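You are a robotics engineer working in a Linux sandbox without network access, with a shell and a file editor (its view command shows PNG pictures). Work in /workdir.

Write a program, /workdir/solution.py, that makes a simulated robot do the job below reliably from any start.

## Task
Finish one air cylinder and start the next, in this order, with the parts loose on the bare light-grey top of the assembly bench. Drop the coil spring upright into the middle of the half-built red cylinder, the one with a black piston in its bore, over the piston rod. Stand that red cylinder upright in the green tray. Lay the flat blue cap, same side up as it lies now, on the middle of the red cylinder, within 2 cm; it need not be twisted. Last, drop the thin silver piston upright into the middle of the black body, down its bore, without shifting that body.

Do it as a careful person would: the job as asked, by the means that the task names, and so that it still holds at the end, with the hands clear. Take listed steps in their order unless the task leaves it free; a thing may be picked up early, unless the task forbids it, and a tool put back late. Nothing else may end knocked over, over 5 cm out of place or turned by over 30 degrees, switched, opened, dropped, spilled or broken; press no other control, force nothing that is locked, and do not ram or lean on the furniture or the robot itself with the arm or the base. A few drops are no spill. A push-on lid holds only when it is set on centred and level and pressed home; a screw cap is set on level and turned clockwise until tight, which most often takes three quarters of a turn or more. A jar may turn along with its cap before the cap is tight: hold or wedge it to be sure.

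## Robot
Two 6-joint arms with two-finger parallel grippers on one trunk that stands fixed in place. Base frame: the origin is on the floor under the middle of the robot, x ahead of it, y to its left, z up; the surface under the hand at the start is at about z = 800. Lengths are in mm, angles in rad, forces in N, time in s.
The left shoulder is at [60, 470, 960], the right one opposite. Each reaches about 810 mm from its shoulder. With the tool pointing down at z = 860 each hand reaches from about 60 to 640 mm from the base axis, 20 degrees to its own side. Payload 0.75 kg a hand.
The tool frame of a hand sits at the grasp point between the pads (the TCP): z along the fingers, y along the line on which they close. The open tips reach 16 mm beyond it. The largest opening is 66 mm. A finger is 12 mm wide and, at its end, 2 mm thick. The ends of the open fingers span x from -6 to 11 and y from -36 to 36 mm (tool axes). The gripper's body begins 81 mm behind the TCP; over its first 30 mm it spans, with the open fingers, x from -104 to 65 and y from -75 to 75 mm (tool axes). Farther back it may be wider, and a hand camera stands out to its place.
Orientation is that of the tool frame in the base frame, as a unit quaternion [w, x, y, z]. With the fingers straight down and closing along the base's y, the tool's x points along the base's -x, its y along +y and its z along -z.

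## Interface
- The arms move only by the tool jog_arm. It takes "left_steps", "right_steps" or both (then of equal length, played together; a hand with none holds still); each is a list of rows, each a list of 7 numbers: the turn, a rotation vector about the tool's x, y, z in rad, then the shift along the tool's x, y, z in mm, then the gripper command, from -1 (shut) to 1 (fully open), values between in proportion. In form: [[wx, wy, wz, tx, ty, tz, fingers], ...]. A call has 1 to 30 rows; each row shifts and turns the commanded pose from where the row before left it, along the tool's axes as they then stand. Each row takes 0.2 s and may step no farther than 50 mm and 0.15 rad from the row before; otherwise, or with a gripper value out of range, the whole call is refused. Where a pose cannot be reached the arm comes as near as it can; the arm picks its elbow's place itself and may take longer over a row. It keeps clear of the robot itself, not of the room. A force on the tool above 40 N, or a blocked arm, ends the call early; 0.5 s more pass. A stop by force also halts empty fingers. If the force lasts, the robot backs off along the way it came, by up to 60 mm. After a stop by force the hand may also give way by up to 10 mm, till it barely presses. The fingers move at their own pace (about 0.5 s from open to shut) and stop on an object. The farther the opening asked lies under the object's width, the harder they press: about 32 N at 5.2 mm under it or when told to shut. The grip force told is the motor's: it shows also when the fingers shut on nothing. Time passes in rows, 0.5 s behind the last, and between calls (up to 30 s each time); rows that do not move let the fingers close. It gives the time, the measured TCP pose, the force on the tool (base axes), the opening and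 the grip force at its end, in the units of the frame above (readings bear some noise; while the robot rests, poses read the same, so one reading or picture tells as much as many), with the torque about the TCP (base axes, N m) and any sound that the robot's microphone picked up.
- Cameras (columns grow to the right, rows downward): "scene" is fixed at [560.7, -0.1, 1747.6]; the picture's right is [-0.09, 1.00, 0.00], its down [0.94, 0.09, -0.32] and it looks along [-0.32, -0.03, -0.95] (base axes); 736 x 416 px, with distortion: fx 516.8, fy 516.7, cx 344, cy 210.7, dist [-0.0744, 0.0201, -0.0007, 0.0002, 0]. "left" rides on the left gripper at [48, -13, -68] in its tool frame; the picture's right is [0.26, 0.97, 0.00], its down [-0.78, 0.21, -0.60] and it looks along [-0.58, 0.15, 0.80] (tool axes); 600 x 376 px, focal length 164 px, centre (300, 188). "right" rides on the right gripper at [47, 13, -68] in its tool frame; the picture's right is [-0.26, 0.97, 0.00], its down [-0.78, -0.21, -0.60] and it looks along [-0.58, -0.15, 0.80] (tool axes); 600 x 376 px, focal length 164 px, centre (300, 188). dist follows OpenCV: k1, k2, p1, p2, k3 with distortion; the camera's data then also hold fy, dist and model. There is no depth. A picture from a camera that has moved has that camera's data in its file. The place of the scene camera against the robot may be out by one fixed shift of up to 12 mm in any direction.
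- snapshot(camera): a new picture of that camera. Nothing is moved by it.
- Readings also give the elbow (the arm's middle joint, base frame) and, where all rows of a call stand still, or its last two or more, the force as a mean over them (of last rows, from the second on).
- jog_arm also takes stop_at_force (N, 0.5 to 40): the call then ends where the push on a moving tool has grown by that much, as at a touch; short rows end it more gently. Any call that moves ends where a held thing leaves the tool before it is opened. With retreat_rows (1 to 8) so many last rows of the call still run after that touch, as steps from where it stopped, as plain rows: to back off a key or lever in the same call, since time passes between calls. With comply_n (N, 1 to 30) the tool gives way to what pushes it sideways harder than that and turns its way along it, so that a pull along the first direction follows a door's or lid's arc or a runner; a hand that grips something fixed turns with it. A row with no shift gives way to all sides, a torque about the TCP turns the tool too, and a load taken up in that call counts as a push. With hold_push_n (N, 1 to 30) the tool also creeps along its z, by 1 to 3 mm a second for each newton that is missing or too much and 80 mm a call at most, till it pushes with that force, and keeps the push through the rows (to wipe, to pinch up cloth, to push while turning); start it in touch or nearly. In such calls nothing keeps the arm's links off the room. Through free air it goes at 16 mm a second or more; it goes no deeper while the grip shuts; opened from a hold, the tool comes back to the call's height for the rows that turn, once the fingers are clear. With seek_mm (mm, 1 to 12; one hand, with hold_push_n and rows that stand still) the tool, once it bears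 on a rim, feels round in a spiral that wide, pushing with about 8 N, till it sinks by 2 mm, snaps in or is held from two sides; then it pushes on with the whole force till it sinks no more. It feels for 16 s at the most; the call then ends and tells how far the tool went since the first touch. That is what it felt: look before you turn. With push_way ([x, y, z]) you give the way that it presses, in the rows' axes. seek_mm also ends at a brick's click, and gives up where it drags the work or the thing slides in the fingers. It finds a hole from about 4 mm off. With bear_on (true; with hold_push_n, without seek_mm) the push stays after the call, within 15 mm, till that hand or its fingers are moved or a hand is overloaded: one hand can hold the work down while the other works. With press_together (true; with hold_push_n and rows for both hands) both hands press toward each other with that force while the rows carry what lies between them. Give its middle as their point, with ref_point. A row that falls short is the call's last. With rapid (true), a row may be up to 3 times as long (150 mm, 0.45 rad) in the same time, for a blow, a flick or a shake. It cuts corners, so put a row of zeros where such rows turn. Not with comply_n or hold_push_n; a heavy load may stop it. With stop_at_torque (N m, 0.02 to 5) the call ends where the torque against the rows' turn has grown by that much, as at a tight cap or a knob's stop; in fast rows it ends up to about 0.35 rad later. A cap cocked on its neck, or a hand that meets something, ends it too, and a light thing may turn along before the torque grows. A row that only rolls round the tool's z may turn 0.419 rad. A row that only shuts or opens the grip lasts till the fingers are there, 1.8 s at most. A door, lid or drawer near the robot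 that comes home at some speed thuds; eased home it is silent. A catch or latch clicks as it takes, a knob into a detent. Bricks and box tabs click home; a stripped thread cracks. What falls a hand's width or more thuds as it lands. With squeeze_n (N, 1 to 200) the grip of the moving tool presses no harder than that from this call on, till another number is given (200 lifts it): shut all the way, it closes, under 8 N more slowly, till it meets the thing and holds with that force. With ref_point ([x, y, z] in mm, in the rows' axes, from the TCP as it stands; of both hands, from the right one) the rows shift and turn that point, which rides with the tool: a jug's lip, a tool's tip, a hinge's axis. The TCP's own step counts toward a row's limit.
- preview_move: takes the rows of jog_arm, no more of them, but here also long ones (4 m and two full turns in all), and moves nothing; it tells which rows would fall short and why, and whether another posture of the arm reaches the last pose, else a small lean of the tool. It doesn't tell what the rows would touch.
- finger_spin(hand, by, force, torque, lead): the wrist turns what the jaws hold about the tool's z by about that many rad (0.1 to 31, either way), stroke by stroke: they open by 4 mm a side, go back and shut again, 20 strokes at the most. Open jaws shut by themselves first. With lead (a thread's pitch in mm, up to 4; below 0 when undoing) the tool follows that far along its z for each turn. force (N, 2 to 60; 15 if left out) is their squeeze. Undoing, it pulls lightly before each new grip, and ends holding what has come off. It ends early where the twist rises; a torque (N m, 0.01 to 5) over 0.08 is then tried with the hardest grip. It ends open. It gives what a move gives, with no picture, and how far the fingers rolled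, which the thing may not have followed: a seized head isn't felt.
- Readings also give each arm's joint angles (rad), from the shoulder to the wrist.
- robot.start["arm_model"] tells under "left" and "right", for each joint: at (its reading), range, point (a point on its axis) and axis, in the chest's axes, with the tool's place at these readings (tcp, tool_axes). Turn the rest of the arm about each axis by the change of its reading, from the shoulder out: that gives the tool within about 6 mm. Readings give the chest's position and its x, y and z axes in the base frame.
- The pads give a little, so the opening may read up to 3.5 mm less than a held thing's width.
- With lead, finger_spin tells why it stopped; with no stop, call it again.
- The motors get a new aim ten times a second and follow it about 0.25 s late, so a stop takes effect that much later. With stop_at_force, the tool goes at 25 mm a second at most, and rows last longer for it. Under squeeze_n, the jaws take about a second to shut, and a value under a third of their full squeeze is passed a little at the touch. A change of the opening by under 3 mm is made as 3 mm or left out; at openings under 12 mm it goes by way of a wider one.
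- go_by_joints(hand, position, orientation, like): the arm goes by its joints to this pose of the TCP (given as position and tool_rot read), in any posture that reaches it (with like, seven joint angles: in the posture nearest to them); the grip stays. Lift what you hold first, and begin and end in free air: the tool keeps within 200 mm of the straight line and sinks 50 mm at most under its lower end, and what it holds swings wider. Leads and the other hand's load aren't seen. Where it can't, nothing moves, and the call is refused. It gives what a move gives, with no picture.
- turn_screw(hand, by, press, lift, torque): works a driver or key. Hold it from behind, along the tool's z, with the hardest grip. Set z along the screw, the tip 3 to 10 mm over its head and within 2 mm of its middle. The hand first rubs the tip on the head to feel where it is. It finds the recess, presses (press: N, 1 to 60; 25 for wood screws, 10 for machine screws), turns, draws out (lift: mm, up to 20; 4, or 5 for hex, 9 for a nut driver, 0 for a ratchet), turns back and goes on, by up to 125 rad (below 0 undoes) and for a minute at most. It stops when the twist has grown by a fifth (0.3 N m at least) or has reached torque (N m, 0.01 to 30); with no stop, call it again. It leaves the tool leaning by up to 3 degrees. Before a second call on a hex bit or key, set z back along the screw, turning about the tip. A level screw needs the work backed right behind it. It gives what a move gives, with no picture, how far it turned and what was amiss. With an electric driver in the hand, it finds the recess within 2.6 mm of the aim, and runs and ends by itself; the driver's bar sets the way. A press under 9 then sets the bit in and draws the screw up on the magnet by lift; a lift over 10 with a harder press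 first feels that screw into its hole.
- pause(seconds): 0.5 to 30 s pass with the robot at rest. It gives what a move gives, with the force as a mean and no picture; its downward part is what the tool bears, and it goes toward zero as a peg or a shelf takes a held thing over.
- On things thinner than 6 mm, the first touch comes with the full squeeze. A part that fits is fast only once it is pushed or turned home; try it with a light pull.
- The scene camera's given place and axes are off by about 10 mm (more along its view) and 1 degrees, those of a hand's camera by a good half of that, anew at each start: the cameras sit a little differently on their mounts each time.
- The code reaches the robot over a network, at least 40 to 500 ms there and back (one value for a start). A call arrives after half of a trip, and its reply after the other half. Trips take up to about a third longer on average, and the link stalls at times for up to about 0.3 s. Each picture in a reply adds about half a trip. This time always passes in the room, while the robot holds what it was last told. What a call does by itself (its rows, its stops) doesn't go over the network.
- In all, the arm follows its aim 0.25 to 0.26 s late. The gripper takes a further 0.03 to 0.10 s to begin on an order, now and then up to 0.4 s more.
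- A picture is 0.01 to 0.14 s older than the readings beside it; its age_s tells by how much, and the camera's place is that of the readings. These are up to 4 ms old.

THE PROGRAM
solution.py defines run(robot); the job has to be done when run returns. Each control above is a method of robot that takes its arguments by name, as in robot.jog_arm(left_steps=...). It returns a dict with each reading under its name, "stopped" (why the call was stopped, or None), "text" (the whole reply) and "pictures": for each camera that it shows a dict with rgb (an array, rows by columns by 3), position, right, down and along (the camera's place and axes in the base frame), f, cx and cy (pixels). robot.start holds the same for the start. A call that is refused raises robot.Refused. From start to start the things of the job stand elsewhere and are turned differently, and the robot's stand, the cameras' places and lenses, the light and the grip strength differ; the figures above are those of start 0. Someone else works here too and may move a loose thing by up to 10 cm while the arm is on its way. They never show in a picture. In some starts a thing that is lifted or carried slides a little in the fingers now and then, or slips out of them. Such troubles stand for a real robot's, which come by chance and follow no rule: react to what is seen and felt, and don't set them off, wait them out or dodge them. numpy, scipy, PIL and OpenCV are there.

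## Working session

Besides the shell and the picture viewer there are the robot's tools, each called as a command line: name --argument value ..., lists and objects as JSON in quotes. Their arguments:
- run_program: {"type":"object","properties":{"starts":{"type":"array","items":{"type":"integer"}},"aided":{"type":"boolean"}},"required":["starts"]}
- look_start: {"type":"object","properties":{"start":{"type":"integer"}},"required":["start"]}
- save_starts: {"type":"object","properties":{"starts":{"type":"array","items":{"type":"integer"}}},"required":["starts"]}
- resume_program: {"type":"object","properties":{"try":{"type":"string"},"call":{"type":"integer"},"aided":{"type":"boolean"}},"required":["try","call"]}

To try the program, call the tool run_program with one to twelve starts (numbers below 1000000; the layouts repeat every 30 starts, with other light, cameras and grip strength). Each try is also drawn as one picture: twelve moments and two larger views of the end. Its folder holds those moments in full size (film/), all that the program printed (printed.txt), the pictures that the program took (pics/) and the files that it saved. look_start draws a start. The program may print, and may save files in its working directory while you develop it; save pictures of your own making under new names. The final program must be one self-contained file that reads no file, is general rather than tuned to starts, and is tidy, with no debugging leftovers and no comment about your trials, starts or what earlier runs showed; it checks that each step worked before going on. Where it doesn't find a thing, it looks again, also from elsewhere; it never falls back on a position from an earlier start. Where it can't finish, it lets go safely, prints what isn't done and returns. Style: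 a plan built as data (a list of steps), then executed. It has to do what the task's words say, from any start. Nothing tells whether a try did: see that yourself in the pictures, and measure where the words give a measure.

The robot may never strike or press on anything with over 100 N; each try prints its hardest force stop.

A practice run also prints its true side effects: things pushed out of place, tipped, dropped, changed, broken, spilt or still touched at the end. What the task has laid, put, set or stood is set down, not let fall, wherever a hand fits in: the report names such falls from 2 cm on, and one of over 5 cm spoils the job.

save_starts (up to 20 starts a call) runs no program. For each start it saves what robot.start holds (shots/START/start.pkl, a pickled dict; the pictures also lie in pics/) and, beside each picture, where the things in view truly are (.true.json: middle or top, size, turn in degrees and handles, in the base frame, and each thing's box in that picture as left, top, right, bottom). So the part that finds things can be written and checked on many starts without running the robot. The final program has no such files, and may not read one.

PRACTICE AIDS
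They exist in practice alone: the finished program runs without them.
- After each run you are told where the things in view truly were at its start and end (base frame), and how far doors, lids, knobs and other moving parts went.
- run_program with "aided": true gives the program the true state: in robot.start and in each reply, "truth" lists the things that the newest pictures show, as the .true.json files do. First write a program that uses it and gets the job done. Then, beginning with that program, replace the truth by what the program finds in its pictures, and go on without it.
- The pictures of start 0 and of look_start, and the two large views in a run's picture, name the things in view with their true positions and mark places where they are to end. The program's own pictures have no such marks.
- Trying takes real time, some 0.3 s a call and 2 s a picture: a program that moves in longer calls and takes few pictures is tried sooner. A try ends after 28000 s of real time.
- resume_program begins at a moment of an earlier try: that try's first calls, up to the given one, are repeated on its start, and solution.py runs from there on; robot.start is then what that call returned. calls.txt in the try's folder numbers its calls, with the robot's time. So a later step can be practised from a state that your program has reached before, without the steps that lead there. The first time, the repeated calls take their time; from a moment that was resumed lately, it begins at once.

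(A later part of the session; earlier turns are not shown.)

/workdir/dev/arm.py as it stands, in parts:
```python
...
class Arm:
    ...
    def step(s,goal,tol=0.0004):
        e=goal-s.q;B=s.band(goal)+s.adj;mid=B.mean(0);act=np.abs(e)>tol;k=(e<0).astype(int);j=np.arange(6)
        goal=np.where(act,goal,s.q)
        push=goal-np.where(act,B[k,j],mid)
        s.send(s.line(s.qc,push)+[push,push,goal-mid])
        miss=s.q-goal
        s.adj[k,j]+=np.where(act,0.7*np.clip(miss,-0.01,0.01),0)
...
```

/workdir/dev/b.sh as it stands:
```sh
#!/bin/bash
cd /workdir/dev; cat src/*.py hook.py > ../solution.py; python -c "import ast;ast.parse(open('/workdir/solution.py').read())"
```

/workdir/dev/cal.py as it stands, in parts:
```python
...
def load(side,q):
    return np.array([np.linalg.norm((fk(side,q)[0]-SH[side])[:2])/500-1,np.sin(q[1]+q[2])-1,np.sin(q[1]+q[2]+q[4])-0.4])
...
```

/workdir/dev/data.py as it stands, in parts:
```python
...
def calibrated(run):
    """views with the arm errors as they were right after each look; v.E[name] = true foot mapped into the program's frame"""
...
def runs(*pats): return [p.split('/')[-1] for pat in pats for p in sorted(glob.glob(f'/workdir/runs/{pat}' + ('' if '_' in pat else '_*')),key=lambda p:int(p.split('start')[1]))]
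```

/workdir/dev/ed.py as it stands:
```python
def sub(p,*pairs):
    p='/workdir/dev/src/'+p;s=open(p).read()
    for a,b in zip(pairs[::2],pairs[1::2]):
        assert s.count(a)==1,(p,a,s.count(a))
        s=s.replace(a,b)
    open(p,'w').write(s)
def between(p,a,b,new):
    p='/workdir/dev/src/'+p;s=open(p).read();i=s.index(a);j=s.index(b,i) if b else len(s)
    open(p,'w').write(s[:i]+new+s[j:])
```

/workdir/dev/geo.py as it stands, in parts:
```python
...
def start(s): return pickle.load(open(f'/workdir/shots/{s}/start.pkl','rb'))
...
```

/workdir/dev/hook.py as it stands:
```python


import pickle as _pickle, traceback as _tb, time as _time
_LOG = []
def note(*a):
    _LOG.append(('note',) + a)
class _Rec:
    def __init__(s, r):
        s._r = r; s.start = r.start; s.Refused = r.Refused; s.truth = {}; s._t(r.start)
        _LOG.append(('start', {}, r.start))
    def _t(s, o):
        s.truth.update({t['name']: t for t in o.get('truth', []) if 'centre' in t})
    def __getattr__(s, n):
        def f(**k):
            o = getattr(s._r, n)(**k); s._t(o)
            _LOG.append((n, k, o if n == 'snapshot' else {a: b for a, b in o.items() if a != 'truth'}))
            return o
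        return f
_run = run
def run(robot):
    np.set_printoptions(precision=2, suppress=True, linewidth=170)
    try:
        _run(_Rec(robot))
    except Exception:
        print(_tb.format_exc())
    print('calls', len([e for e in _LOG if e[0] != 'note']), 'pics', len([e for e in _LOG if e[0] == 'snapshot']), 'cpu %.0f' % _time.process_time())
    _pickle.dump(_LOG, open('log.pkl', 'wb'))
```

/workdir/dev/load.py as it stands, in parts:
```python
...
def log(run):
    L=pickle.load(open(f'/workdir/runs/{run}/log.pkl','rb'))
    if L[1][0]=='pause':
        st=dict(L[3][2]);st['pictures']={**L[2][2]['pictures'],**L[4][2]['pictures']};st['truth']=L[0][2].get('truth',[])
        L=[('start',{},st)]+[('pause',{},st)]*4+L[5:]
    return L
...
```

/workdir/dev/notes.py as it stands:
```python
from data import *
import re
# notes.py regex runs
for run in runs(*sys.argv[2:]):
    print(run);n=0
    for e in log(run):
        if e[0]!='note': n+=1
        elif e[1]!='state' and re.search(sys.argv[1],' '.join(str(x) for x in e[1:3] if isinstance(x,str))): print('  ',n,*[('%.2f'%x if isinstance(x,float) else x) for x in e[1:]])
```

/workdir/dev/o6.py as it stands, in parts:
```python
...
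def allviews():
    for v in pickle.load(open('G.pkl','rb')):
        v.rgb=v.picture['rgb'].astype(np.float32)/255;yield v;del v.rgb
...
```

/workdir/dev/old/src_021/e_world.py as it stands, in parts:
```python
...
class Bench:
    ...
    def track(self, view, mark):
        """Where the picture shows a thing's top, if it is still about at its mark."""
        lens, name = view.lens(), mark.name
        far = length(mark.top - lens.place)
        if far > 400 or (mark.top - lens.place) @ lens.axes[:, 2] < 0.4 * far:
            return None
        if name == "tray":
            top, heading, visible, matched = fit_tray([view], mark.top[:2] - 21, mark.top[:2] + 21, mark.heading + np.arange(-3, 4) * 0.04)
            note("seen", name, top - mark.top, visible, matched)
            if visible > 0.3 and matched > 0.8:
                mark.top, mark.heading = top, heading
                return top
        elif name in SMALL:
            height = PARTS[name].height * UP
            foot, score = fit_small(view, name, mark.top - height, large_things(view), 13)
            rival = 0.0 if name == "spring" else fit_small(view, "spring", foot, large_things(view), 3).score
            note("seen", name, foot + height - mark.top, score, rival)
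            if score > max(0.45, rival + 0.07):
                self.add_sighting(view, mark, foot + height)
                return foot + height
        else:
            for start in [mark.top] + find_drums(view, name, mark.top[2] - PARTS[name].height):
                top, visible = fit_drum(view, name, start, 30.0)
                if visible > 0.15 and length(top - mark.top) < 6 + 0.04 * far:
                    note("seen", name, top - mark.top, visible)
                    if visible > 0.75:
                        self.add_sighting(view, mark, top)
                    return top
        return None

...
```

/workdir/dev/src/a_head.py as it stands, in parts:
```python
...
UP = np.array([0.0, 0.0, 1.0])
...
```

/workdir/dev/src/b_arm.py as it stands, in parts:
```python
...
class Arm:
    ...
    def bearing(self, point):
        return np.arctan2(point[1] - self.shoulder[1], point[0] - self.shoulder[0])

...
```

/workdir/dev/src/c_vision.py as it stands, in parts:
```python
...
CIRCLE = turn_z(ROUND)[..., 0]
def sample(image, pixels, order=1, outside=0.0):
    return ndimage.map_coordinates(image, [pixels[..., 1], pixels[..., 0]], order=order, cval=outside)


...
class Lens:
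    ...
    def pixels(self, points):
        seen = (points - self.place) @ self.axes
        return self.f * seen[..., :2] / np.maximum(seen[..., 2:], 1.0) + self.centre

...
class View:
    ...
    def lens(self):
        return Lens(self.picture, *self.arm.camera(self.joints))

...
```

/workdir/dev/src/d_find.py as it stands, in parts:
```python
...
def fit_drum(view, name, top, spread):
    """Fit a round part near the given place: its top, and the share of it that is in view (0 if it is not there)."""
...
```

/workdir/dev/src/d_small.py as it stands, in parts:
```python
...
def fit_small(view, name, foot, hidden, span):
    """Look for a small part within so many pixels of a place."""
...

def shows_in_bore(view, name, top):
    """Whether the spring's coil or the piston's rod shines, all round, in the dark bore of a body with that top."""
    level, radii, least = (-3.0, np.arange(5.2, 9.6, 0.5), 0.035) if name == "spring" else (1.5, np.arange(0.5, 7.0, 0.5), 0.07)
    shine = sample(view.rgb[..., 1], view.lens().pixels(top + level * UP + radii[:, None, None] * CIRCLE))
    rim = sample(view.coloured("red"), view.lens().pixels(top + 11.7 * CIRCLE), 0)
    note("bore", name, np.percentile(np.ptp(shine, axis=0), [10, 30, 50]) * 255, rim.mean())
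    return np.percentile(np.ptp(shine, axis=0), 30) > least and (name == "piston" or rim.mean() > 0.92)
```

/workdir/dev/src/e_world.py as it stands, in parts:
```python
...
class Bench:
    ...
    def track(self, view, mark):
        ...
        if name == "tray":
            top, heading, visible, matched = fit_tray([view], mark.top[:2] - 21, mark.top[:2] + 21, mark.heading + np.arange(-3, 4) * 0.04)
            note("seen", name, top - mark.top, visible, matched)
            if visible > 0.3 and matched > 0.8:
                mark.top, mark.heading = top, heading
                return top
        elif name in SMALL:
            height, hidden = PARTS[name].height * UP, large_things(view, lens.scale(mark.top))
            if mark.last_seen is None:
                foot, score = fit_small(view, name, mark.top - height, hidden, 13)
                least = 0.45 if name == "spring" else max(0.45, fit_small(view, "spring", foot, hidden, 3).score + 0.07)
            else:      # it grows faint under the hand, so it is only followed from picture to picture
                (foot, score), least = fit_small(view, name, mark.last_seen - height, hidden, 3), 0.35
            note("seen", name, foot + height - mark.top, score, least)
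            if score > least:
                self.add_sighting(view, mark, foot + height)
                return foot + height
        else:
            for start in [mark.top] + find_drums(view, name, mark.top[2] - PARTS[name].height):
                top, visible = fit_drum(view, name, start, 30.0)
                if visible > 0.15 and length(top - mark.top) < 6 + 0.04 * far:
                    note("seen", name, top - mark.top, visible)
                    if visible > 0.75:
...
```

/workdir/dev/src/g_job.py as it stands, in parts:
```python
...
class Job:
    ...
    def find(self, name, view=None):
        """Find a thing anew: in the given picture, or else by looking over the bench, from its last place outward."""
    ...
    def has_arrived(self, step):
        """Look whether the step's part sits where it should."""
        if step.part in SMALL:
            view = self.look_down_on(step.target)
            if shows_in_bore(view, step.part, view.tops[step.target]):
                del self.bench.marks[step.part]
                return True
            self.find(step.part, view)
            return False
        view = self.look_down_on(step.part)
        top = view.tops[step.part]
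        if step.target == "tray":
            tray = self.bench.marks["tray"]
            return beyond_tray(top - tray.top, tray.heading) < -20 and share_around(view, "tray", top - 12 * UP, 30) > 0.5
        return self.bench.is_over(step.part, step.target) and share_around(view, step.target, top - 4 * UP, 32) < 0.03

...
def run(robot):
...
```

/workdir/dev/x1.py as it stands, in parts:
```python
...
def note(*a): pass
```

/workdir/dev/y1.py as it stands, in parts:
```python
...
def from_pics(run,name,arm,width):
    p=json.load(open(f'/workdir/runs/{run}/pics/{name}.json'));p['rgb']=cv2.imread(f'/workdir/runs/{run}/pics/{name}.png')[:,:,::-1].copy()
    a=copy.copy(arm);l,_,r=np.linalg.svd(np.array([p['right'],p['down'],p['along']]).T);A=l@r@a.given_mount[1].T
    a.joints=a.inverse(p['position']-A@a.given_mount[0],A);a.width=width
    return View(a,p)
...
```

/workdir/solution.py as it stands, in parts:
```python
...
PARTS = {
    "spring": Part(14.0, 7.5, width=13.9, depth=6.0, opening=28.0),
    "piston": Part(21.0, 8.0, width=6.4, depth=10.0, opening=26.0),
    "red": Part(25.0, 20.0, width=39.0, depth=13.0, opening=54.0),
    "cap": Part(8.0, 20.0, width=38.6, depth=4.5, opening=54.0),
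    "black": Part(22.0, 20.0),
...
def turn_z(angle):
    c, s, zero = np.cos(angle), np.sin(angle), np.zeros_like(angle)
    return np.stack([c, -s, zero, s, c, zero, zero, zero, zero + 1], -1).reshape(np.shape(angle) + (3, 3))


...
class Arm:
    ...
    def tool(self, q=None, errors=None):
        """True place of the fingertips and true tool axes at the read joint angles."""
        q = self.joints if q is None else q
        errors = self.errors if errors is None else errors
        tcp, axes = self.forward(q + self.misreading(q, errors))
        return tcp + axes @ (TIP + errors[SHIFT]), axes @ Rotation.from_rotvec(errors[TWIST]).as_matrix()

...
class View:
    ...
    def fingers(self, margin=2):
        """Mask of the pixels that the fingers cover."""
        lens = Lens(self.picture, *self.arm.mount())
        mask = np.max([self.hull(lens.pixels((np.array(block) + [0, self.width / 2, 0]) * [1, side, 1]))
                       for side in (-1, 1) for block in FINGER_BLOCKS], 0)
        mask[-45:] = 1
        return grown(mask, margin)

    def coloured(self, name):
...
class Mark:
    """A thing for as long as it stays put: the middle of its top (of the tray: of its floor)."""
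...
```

View /workdir/dev/a.png

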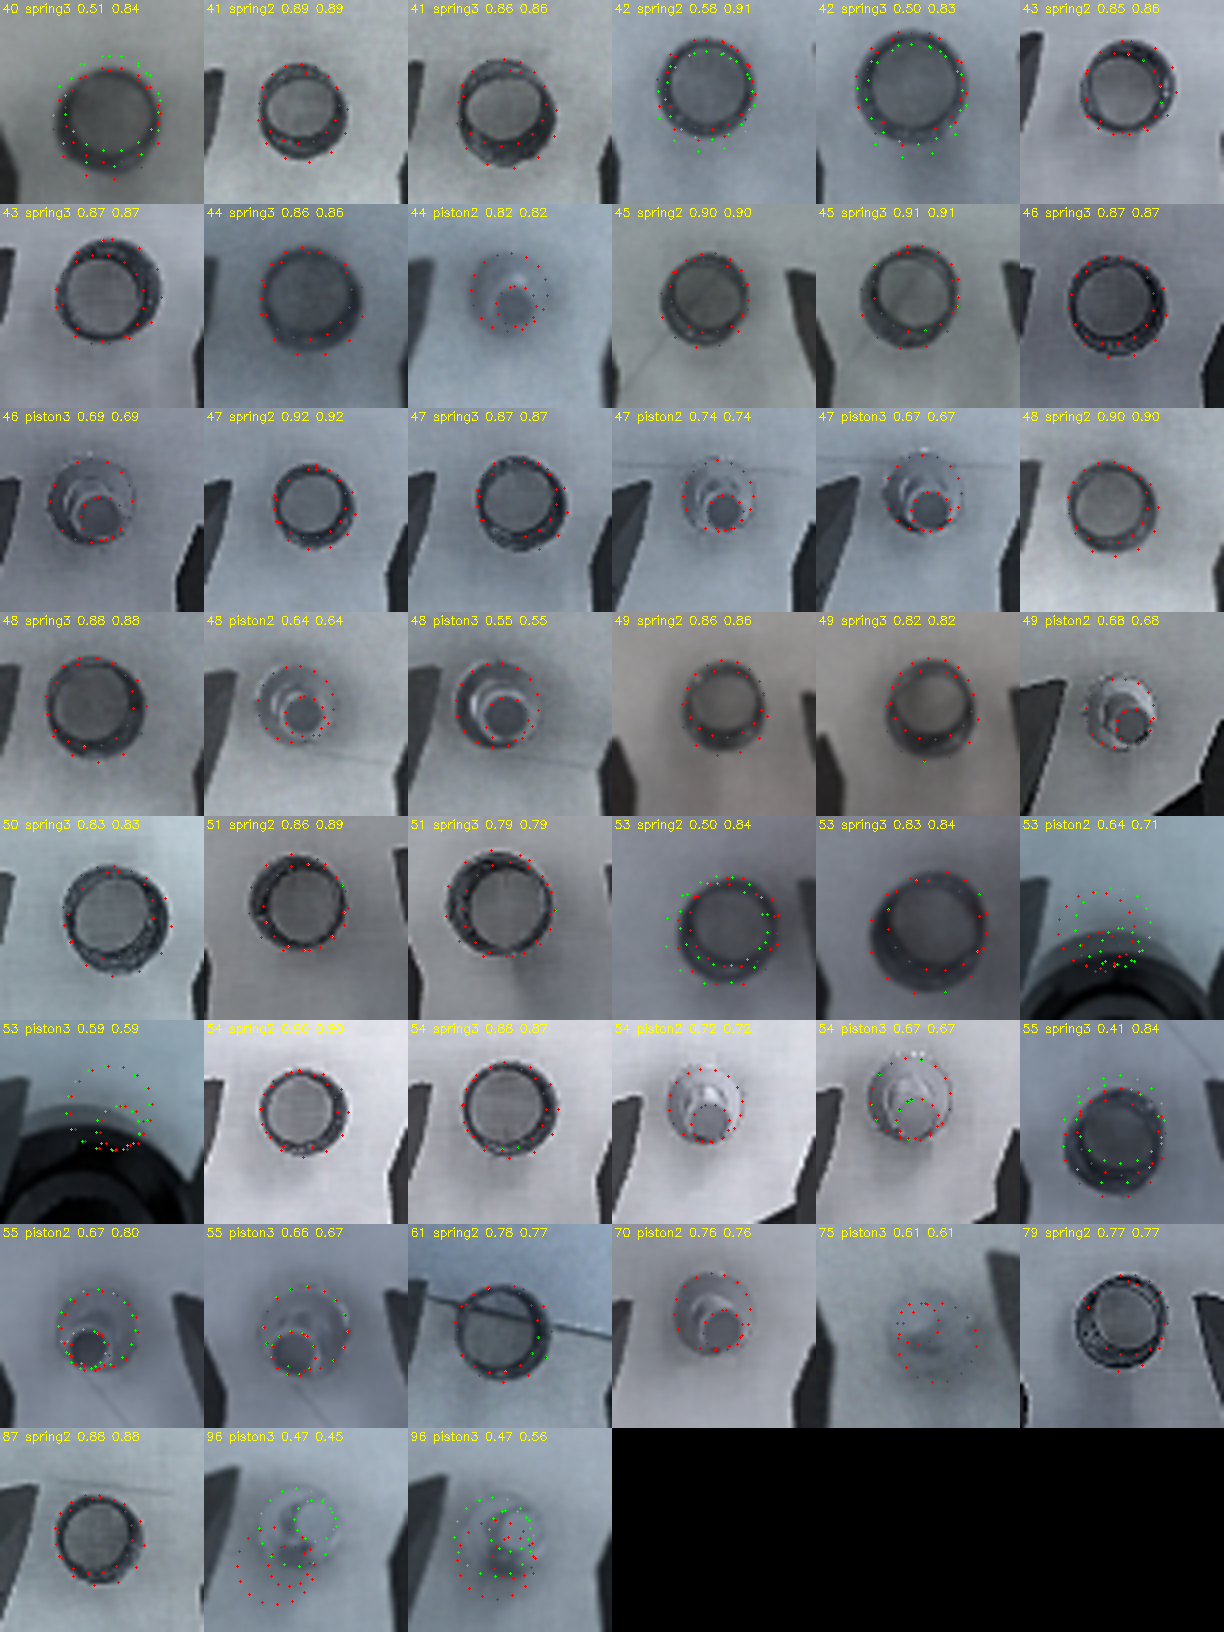

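```bash
cd /workdir/dev; python - <<'E'
from ed import *
between('e_world.py','            if mark.last_seen is None:','            note("seen", name, foot','''            followed = name == "piston" and mark.last_seen is not None      # under the hand it is too faint for a wide search
            foot, score = fit_small(view, name, (mark.last_seen if followed else mark.top) - height, hidden, 3 if followed else 13)
            rival = 0.0 if followed or name == "spring" else fit_small(view, "spring", foot, hidden, 3).score
''')
sub('e_world.py','score, least)','score, rival)','if score > least:','if score > max(0.35 if followed else 0.45, rival + 0.07):')
E
cat > y8.py <<'E'
from y1 import *
import o6
V=calibrated('023_start96');w=from_pics('022_start96','306_left',V[-1].arm,66);w.tops={'black':V[-1].tops['black']+[-1,1.5,0]};w.run='022_start96'
R=[]
for v in [v for v in o6.allviews() if v.tag=='pistonA' and 'black' in v.tops]+[w]:
    v.rgb=v.picture['rgb']/255;top=fit_drum(v,'black',v.tops['black'],30.)[0]
    rod,gap,ring=(sample(v.rgb[...,1],v.lens().pixels(top+1.5*UP+r*CIRCLE))*255 for r in (1.5,6.0,10.3))
    R.append((np.percentile(rod,20),np.percentile(gap,85),np.percentile(gap,85)/np.percentile(rod,20),int(v.run[9:])))
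R=np.array(R);print(R[np.argsort(R[:,2])][-9:],np.median(R,0),R.min(0))
E
python y8.py
```

```text
[[ 99.7   35.15   0.35  71.  ]
 [115.01  41.16   0.36  66.  ]
 [112.54  40.5    0.36  87.  ]
 [ 97.46  36.28   0.37  59.  ]
 [105.43  40.79   0.39  79.  ]
 [ 85.08  33.39   0.39  83.  ]
 [ 68.1   30.5    0.45  77.  ]
 [ 98.03  46.72   0.48  49.  ]
 [ 72.79 114.63   1.57  96.  ]] [102.62  31.41   0.28  71.  ] [68.1  21.75  0.2  48.  ]
```

```bash
cd /workdir/dev; python - <<'E'
from ed import *
between('d_small.py','def shows_in_bore',None,'''def shows_in_bore(view, name, top):
    """Whether the spring's coil, or no more of the piston than its rod, shines in the dark bore of a body with that top."""
    def around(image, radii, level):
        return sample(image, view.lens().pixels(top + level * UP + np.multiply.outer(radii, CIRCLE)))

    if name == "piston":
        rod, gap = around(view.rgb[..., 1], [1.5, 6.0], 1.5)
        note("bore", name, np.array([np.percentile(gap, 85), np.percentile(rod, 20)]) * 255, 0.0)
        return np.percentile(gap, 85) < 0.8 * np.percentile(rod, 20) - 0.04
    coil = np.ptp(around(view.rgb[..., 1], np.arange(5.2, 9.6, 0.5), -3.0), axis=0)
    bare_rim = around(1.0 * view.coloured("red"), 11.7, 0.0).mean()
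    note("bore", name, np.percentile(coil, [10, 30, 50]) * 255, bare_rim)
    return np.percentile(coil, 30) > 0.035 and bare_rim > 0.92


''')
sub('g_job.py','''            if shows_in_bore(view, step.part, view.tops[step.target]):
                del self.bench.marks[step.part]
                return True
            self.find(step.part, view)
            return False
''','''            top = view.tops[step.target]
            if shows_in_bore(view, step.part, top):
                del self.bench.marks[step.part]
                return True
            on_rim = fit_small(view, step.part, top, view.fingers(), 13)
            note("rim", on_rim.foot - top, on_rim.score)
            if on_rim.score > 0.5:
                self.bench.marks[step.part] = Mark(step.part, on_rim.foot + PARTS[step.part].height * UP)
            else:
                self.find(step.part, view)
            return False
''')
E
cat > fault.py <<'E'

_pick = Job.pick
_done = set()
def _faulty(self, step):
    _pick(self, step)
    if step.part in _FAULTY and step.part not in _done:
        _done.add(step.part)
        g = np.random.default_rng(int(abs(self.arms[0].robot.start['left_position'][0]) * 10) + len(_done))
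        r, a = g.uniform(*_FAULTY[step.part]), g.uniform(0, 6.28)
        print('fault', step.part, '%.1f %.1f' % (r * np.cos(a), r * np.sin(a)))
        self.load = self.load._replace(foot=self.load.foot + r * turn_z(a)[:, 0] @ self.arm.tool()[1])
Job.pick = _faulty
ATTEMPTS = 7
E
./b.sh; (echo "_FAULTY = dict(piston=(1.5, 6))"; cat fault.py) >> ../solution.py
```

```text
(no output)
```

run_program --starts '[40,41,43,45,47,51]' --aided true

```text
start 40: the program ran to its end; ended at 300 s after 248 calls; force stops 0; side effects: none; picture: runs/024_start40/film.png
truly, at the start (base frame, mm): coil spring middle [399.0, 26.0, 807.0], turned -42.0 degrees; half-built cylinder middle [475.0, -53.0, 812.0], turned -90.0 degrees; finished tray top [548.0, -263.0, 803.0], turned -88.0 degrees; dispensed cylinder cap middle [412.0, -176.0, 804.0], turned 46.0 degrees; thin piston middle [383.0, 191.0, 810.0], turned -164.0 degrees; narrow-bore cylinder body middle [421.0, 100.0, 811.0], turned 11.0 degrees; wide piston middle [475.0, -53.0, 813.0], turned -105.0 degrees; finished tray middle [548.0, -263.0, 807.0], turned -88.0 degrees; gauge lever middle [657.0, -322.0, 940.0], turned to -0.0 degrees (shut 0.0, open 55.0)
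truly, at the end (base frame, mm): half-built cylinder middle [549.0, -263.0, 816.0], turned -111.0 degrees; finished tray top [548.0, -263.0, 803.0], turned -88.0 degrees; dispensed cylinder cap middle [549.0, -263.0, 830.0], turned 29.0 degrees; thin piston middle [421.0, 101.0, 813.0], turned -146.0 degrees; narrow-bore cylinder body middle [421.0, 100.0, 811.0], turned 11.0 degrees; finished tray middle [548.0, -263.0, 807.0], turned -88.0 degrees; gauge lever middle [657.0, -322.0, 940.0], turned to -0.0 degrees (shut 0.0, open 55.0)
truly, parts that move: gauge lever turns from 0 (shut) to 55 (open) degrees: -0 at the start, -0 to -0 on the way, -0 at the end; right plug front thumb screw turns from 0 (shut) to 270 (open) degrees: 0 at the start, 0 to 0 on the way, 0 at the end; gauge zero key slides from 0 (shut) to 3 (open) mm: -0 at the start, -0 to -0 on the way, -0 at the end; gauge foot slides from 0 (shut) to 58 (open) mm: -0 at the start, -0 to -0 on the way, -0 at the end; leak tester guard turns from 0 (shut) to 100 (open) degrees: 0 at the start, 0 to 0 on the way, 0 at the end; right plug rear thumb screw turns from 0 (shut) to 270 (open) degrees: 0 at the start, 0 to 0 on the way, 0 at the end; spring shuttle slides from 0 (shut) to 76 (open) mm: 0 at the start, 0 to 0 on the way, 0 at the end
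fault piston 0.8 1.5
calls 249 pics 34 cpu 20

start 41: the program ran to its end; ended at 407 s after 274 calls; force stops 0; side effects: none; picture: runs/024_start41/film.png
truly, at the start (base frame, mm): coil spring middle [546.0, 204.0, 807.0], turned -25.0 degrees; half-built cylinder middle [475.0, 83.0, 812.0], turned -90.0 degrees; finished tray top [496.0, -171.0, 803.0], turned -61.0 degrees; dispensed cylinder cap middle [353.0, 118.0, 804.0], turned 14.0 degrees; thin piston middle [331.0, 221.0, 810.0], turned -129.0 degrees; narrow-bore cylinder body middle [459.0, 165.0, 811.0], turned -117.0 degrees; finished tray middle [496.0, -171.0, 807.0], turned -61.0 degrees; wide piston middle [475.0, 83.0, 813.0], turned -105.0 degrees; right signal plug middle [707.0, -38.0, 851.0], turned -90.0 degrees; gauge lever middle [657.0, -322.0, 940.0], turned to -0.0 degrees (shut 0.0, open 55.0); left plug front thumb screw middle [684.0, 317.0, 860.0], turned to 0.0 degrees (shut 0.0, open 270.0); right signal cable middle [741.0, -11.0, 862.0]; left signal plug middle [707.0, 317.0, 851.0], turned -90.0 degrees
truly, at the end (base frame, mm): half-built cylinder middle [504.0, -170.0, 816.0], turned -115.0 degrees; finished tray top [496.0, -171.0, 803.0], turned -61.0 degrees; dispensed cylinder cap middle [504.0, -170.0, 830.0], turned -19.0 degrees; thin piston middle [460.0, 163.0, 813.0], turned -151.0 degrees; narrow-bore cylinder body middle [460.0, 164.0, 811.0], turned -117.0 degrees; gauge lever middle [657.0, -322.0, 940.0], turned to -0.0 degrees (shut 0.0, open 55.0); finished tray middle [496.0, -171.0, 807.0], turned -61.0 degrees
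truly, parts that move: gauge lever turns from 0 (shut) to 55 (open) degrees: -0 at the start, -0 to -0 on the way, -0 at the end; left plug front thumb screw turns from 0 (shut) to 270 (open) degrees: 0 at the start, 0 to 0 on the way, 0 at the end; left plug rear thumb screw turns from 0 (shut) to 270 (open) degrees: 0 at the start, 0 to 0 on the way, 0 at the end; right plug front thumb screw turns from 0 (shut) to 270 (open) degrees: 0 at the start, 0 to 0 on the way, 0 at the end; right plug rear thumb screw turns from 0 (shut) to 270 (open) degrees: 0 at the start, 0 to 0 on the way, 0 at the end
fault piston 4.6 -1.1
calls 275 pics 34 cpu 20

start 43: the program ran to its end; ended at 310 s after 261 calls; force stops 0; side effects: none; picture: runs/024_start43/film.png
truly, at the start (base frame, mm): coil spring middle [599.0, 35.0, 807.0], turned -101.0 degrees; half-built cylinder middle [525.0, 24.0, 812.0], turned -90.0 degrees; finished tray top [590.0, -155.0, 803.0], turned -90.0 degrees; dispensed cylinder cap middle [484.0, -150.0, 804.0], turned -100.0 degrees; thin piston middle [342.0, 136.0, 810.0], turned 156.0 degrees; narrow-bore cylinder body middle [442.0, 216.0, 811.0], turned -40.0 degrees; wide piston middle [525.0, 24.0, 813.0], turned -105.0 degrees; finished tray middle [590.0, -155.0, 807.0], turned -90.0 degrees
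truly, at the end (base frame, mm): half-built cylinder middle [598.0, -153.0, 816.0], turned -112.0 degrees; finished tray top [590.0, -155.0, 803.0], turned -90.0 degrees; dispensed cylinder cap middle [598.0, -153.0, 830.0], turned -106.0 degrees; thin piston middle [443.0, 215.0, 813.0], turned 155.0 degrees; narrow-bore cylinder body middle [443.0, 215.0, 811.0], turned -40.0 degrees
truly, parts that move: right plug front thumb screw turns from 0 (shut) to 270 (open) degrees: 0 at the start, 0 to 0 on the way, 0 at the end; gauge lever turns from 0 (shut) to 55 (open) degrees: -0 at the start, -0 to -0 on the way, -0 at the end; gauge zero key slides from 0 (shut) to 3 (open) mm: -0 at the start, -0 to -0 on the way, -0 at the end; gauge foot slides from 0 (shut) to 58 (open) mm: -0 at the start, -0 to -0 on the way, -0 at the end; leak tester guard turns from 0 (shut) to 100 (open) degrees: 0 at the start, 0 to 0 on the way, 0 at the end; test key slides from 0 (shut) to 3 (open) mm: -0 at the start, -0 to -0 on the way, -0 at the end; cap feed key slides from 0 (shut) to 3 (open) mm: -0 at the start, -0 to -0 on the way, -0 at the end
fault piston 4.6 -3.5
calls 262 pics 34 cpu 19

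start 45: the program ran to its end; ended at 344 s after 278 calls; force stops 0; side effects: none; picture: runs/024_start45/film.png
truly, at the start (base frame, mm): coil spring middle [530.0, -303.0, 807.0], turned -127.0 degrees; half-built cylinder middle [475.0, -262.0, 812.0], turned -90.0 degrees; finished tray top [579.0, -483.0, 803.0], turned 68.0 degrees; dispensed cylinder cap middle [305.0, -319.0, 804.0], turned -2.0 degrees; thin piston middle [463.0, -171.0, 810.0], turned -52.0 degrees; narrow-bore cylinder body middle [548.0, 27.0, 811.0], turned 157.0 degrees; wide piston middle [475.0, -262.0, 813.0], turned -105.0 degrees; finished tray middle [579.0, -483.0, 807.0], turned 68.0 degrees; gauge lever middle [657.0, -372.0, 940.0], turned to -0.0 degrees (shut 0.0, open 55.0); gauge foot middle [708.0, -407.0, 848.0], slid to -0.0 (shut 0.0, open 58.0); leak tester guard middle [716.0, -530.0, 867.0], turned to 0.0 degrees (shut 0.0, open 100.0); test key middle [706.0, -590.0, 845.0], slid to -0.0 (shut 0.0, open 3.0); right signal plug middle [707.0, -88.0, 851.0], turned -90.0 degrees
truly, at the end (base frame, mm): coil spring middle [571.0, -505.0, 819.0], turned -143.0 degrees; half-built cylinder middle [571.0, -505.0, 816.0], turned -114.0 degrees; finished tray top [579.0, -483.0, 803.0], turned 68.0 degrees; dispensed cylinder cap middle [571.0, -505.0, 830.0], turned -26.0 degrees; thin piston middle [547.0, 27.0, 813.0], turned -32.0 degrees; narrow-bore cylinder body middle [548.0, 27.0, 811.0], turned 157.0 degrees; gauge lever middle [657.0, -372.0, 940.0], turned to -0.0 degrees (shut 0.0, open 55.0); finished tray middle [579.0, -483.0, 807.0], turned 68.0 degrees
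truly, parts that move: gauge lever turns from 0 (shut) to 55 (open) degrees: -0 at the start, -0 to -0 on the way, -0 at the end; gauge foot slides from 0 (shut) to 58 (open) mm: -0 at the start, -0 to -0 on the way, -0 at the end; leak tester guard turns from 0 (shut) to 100 (open) degrees: 0 at the start, 0 to 0 on the way, 0 at the end; test key slides from 0 (shut) to 3 (open) mm: -0 at the start, -0 to -0 on the way, -0 at the end; left plug front thumb screw turns from 0 (shut) to 270 (open) degrees: 0 at the start, 0 to 0 on the way, 0 at the end; right plug front thumb screw turns from 0 (shut) to 270 (open) degrees: 0 at the start, 0 to 0 on the way, 0 at the end; right plug rear thumb screw turns from 0 (shut) to 270 (open) degrees: 0 at the start, 0 to 0 on the way, 0 at the end; cap feed key slides from 0 (shut) to 3 (open) mm: -0 at the start, -0 to -0 on the way, -0 at the end
fault piston 2.0 0.2
calls 279 pics 41 cpu 22

start 47: the program ran to its end; ended at 347 s after 284 calls; force stops 0; side effects: none; picture: runs/024_start47/film.png
truly, at the start (base frame, mm): half-built cylinder middle [344.0, -23.0, 812.0], turned -90.0 degrees; finished tray top [345.0, -271.0, 803.0], turned -76.0 degrees; dispensed cylinder cap middle [400.0, -50.0, 804.0], turned -98.0 degrees; thin piston middle [361.0, 80.0, 810.0], turned -51.0 degrees; narrow-bore cylinder body middle [445.0, 248.0, 811.0], turned -110.0 degrees; wide piston middle [344.0, -23.0, 813.0], turned -105.0 degrees; finished tray middle [345.0, -271.0, 807.0], turned -76.0 degrees
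truly, at the end (base frame, mm): half-built cylinder middle [348.0, -269.0, 816.0], turned -112.0 degrees; finished tray top [345.0, -271.0, 803.0], turned -76.0 degrees; dispensed cylinder cap middle [348.0, -269.0, 830.0], turned -114.0 degrees; thin piston middle [446.0, 248.0, 813.0], turned -58.0 degrees; narrow-bore cylinder body middle [445.0, 248.0, 811.0], turned -110.0 degrees; finished tray middle [345.0, -271.0, 807.0], turned -76.0 degrees; gauge lever middle [657.0, -322.0, 940.0], turned to -0.0 degrees (shut 0.0, open 55.0)
truly, parts that move: gauge lever turns from 0 (shut) to 55 (open) degrees: -0 at the start, -0 to -0 on the way, -0 at the end; right plug front thumb screw turns from 0 (shut) to 270 (open) degrees: 0 at the start, 0 to 0 on the way, 0 at the end; right plug rear thumb screw turns from 0 (shut) to 270 (open) degrees: 0 at the start, 0 to 0 on the way, 0 at the end; gauge foot slides from 0 (shut) to 58 (open) mm: -0 at the start, -0 to -0 on the way, -0 at the end; leak tester guard turns from 0 (shut) to 100 (open) degrees: 0 at the start, 0 to 0 on the way, 0 at the end; test key slides from 0 (shut) to 3 (open) mm: -0 at the start, -0 to -0 on the way, -0 at the end; spring shuttle slides from 0 (shut) to 76 (open) mm: 0 at the start, 0 to 0 on the way, 0 at the end
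While trying to drop the thin piston into the black body: the piston part was not at its place.
fault piston 4.2 -2.0
calls 285 pics 37 cpu 25

start 51: the program ran to its end; ended at 347 s after 259 calls; force stops 0; side effects: none; picture: runs/024_start51/film.png
truly, at the start (base frame, mm): coil spring middle [493.0, 41.0, 807.0], turned -81.0 degrees; half-built cylinder middle [525.0, -87.0, 812.0], turned -90.0 degrees; finished tray top [526.0, -356.0, 803.0], turned -158.0 degrees; dispensed cylinder cap middle [462.0, -194.0, 804.0], turned -67.0 degrees; thin piston middle [440.0, -17.0, 810.0], turned 139.0 degrees; narrow-bore cylinder body middle [576.0, 22.0, 811.0], turned -163.0 degrees; finished tray middle [526.0, -356.0, 807.0], turned -158.0 degrees; wide piston middle [525.0, -87.0, 813.0], turned -105.0 degrees; gauge lever middle [707.0, -272.0, 940.0], turned to -0.0 degrees (shut 0.0, open 55.0); wide-bore cylinder body middle [747.0, 565.0, 981.0], turned -78.0 degrees; workpiece pallet middle [805.0, 598.0, 954.0], turned -90.0 degrees
truly, at the end (base frame, mm): half-built cylinder middle [518.0, -358.0, 816.0], turned -118.0 degrees; finished tray top [526.0, -356.0, 803.0], turned -158.0 degrees; dispensed cylinder cap middle [518.0, -358.0, 830.0], turned -102.0 degrees; thin piston middle [576.0, 21.0, 813.0], turned 141.0 degrees; narrow-bore cylinder body middle [576.0, 22.0, 811.0], turned -163.0 degrees; finished tray middle [526.0, -356.0, 807.0], turned -158.0 degrees
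truly, parts that move: gauge lever turns from 0 (shut) to 55 (open) degrees: -0 at the start, -0 to -0 on the way, -0 at the end; right plug front thumb screw turns from 0 (shut) to 270 (open) degrees: 0 at the start, 0 to 0 on the way, 0 at the end; gauge foot slides from 0 (shut) to 58 (open) mm: -0 at the start, -0 to -0 on the way, -0 at the end; leak tester guard turns from 0 (shut) to 100 (open) degrees: 0 at the start, 0 to 0 on the way, 0 at the end; parts scale tare button slides from 0 (shut) to 2 (open) mm: -0 at the start, -0 to -0 on the way, -0 at the end; cap feed key slides from 0 (shut) to 3 (open) mm: -0 at the start, -0 to -0 on the way, -0 at the end; spring shuttle slides from 0 (shut) to 76 (open) mm: 0 at the start, 0 to 0 on the way, 0 at the end; spring feed key slides from 0 (shut) to 3 (open) mm: -0 at the start, -0 to -0 on the way, -0 at the end
fault piston 4.6 -1.3
calls 260 pics 34 cpu 23
```

```bash
cd /workdir/dev; python notes.py '^(rim|bore piston|pick piston|search)' 024; cat > y9.py <<'E'
from data import *
n=sys.argv[1];t=dict(spring='red',piston='black')[n]
for run in runs(*sys.argv[2:]):
    V=calibrated(run);v=[v for v in V if v.tag==n+'8'][0];R=turn_z(v.arm.bearing(v.E[t]));tag=None;G=[]
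    for e in log(run):
        if e[0]=='note':
            if len(e)==2: tag=e[1]
            if tag==n+'9': break
            if e[1]=='gate': G=[]
            if e[1]=='gap': G.append('%.1f,%.1f,%.1f'%tuple(-e[2]@R))
    print(run[9:],'true offset',(v.T[n]-v.T[t])@R,'|',*G)
E
python y9.py piston 024
```

```text
024_start40
   183 pick piston left 0.30 0.35
   247 bore piston [22.78 92.52] 0.00
024_start41
   200 pick piston left 0.30 0.35
   273 bore piston [ 39.21 125.86] 0.00
024_start43
   199 pick piston left 0.30 0.35
   260 bore piston [ 32.87 113.  ] 0.00
024_start45
   88 search
   207 pick piston right 0.30 0.70
   277 bore piston [ 41.23 113.52] 0.00
024_start47
   206 pick piston left 0.30 0.35
   215 search
   218 pick piston left 0.30 0.35
   283 bore piston [26.97 96.28] 0.00
024_start51
   196 pick piston left 0.30 0.60
   258 bore piston [ 36.93 148.85] 0.00
40 true offset [ 0.71 -2.12 23.  ] | -0.2,-0.1,5.1 -0.0,-0.1,5.0 0.7,-0.4,5.0 1.3,-0.5,5.0 1.4,-0.6,4.5 1.3,-0.5,3.6 1.2,-0.5,3.6 1.2,-0.5,3.5 0.8,-0.1,3.4 1.0,-0.1,3.4
41 true offset [-3.81 -1.58 24.  ] | -0.0,0.0,6.2 -0.5,0.1,5.1 -0.3,0.1,5.0 -0.3,0.1,4.8 -0.4,0.0,3.5 0.1,0.0,3.5 1.1,-0.2,3.5 1.4,-0.2,3.5 1.7,-0.2,3.4 1.8,-0.1,3.3 1.7,-0.3,3.2
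43 true offset [-4.43 -0.59 25.  ] | 0.3,0.3,6.7 0.3,0.5,6.4 1.2,0.3,5.3 0.2,0.4,3.3 0.2,0.4,3.3 0.2,0.4,3.2 0.6,0.4,3.1 0.9,0.4,3.1 1.0,0.4,3.0 1.1,0.2,3.0
45 true offset [-2.11  0.73 25.  ] | -0.0,-0.3,6.0 0.6,-0.6,6.4 0.9,-0.8,6.4 0.9,-0.8,6.3 1.1,-0.8,6.2 -0.1,-0.1,2.7 -0.0,-0.1,2.7 0.1,-0.1,2.6 0.7,1.8,2.9 0.7,1.8,2.8 0.7,1.6,2.8 0.8,-0.1,2.8 0.8,-0.1,2.7 0.8,-0.3,2.7
47 true offset [-3.46 -2.01 22.  ] | -0.5,-0.1,4.0 -0.5,0.1,3.9 -0.0,0.1,4.0 0.2,-0.1,3.2 0.9,-0.2,3.4 1.5,-0.2,3.3 1.5,-0.2,3.1 1.5,-0.1,3.0
51 true offset [-1.51 -1.31 26.  ] | 0.2,-0.0,5.7 0.8,-0.6,6.2 0.8,-0.6,5.9 1.2,-0.7,5.8 0.7,-0.5,4.4 0.5,-0.6,4.0 0.4,-0.8,3.1 -0.2,-0.7,2.1 -0.2,-0.7,1.7 0.5,-1.0,1.6
```

```bash
cd /workdir/dev; sed -i 's/g.uniform(0, 6.28)/g.uniform(1.6, 4.0)/' fault.py; ./b.sh; (echo "_FAULTY = dict(piston=(2, 6), spring=(3, 7)); PLAN = [PLAN[3], PLAN[0]]"; cat fault.py) >> ../solution.py; sed -i 's/^ATTEMPTS = 7/ATTEMPTS = 5/' ../solution.py
```

```text
(no output)
```

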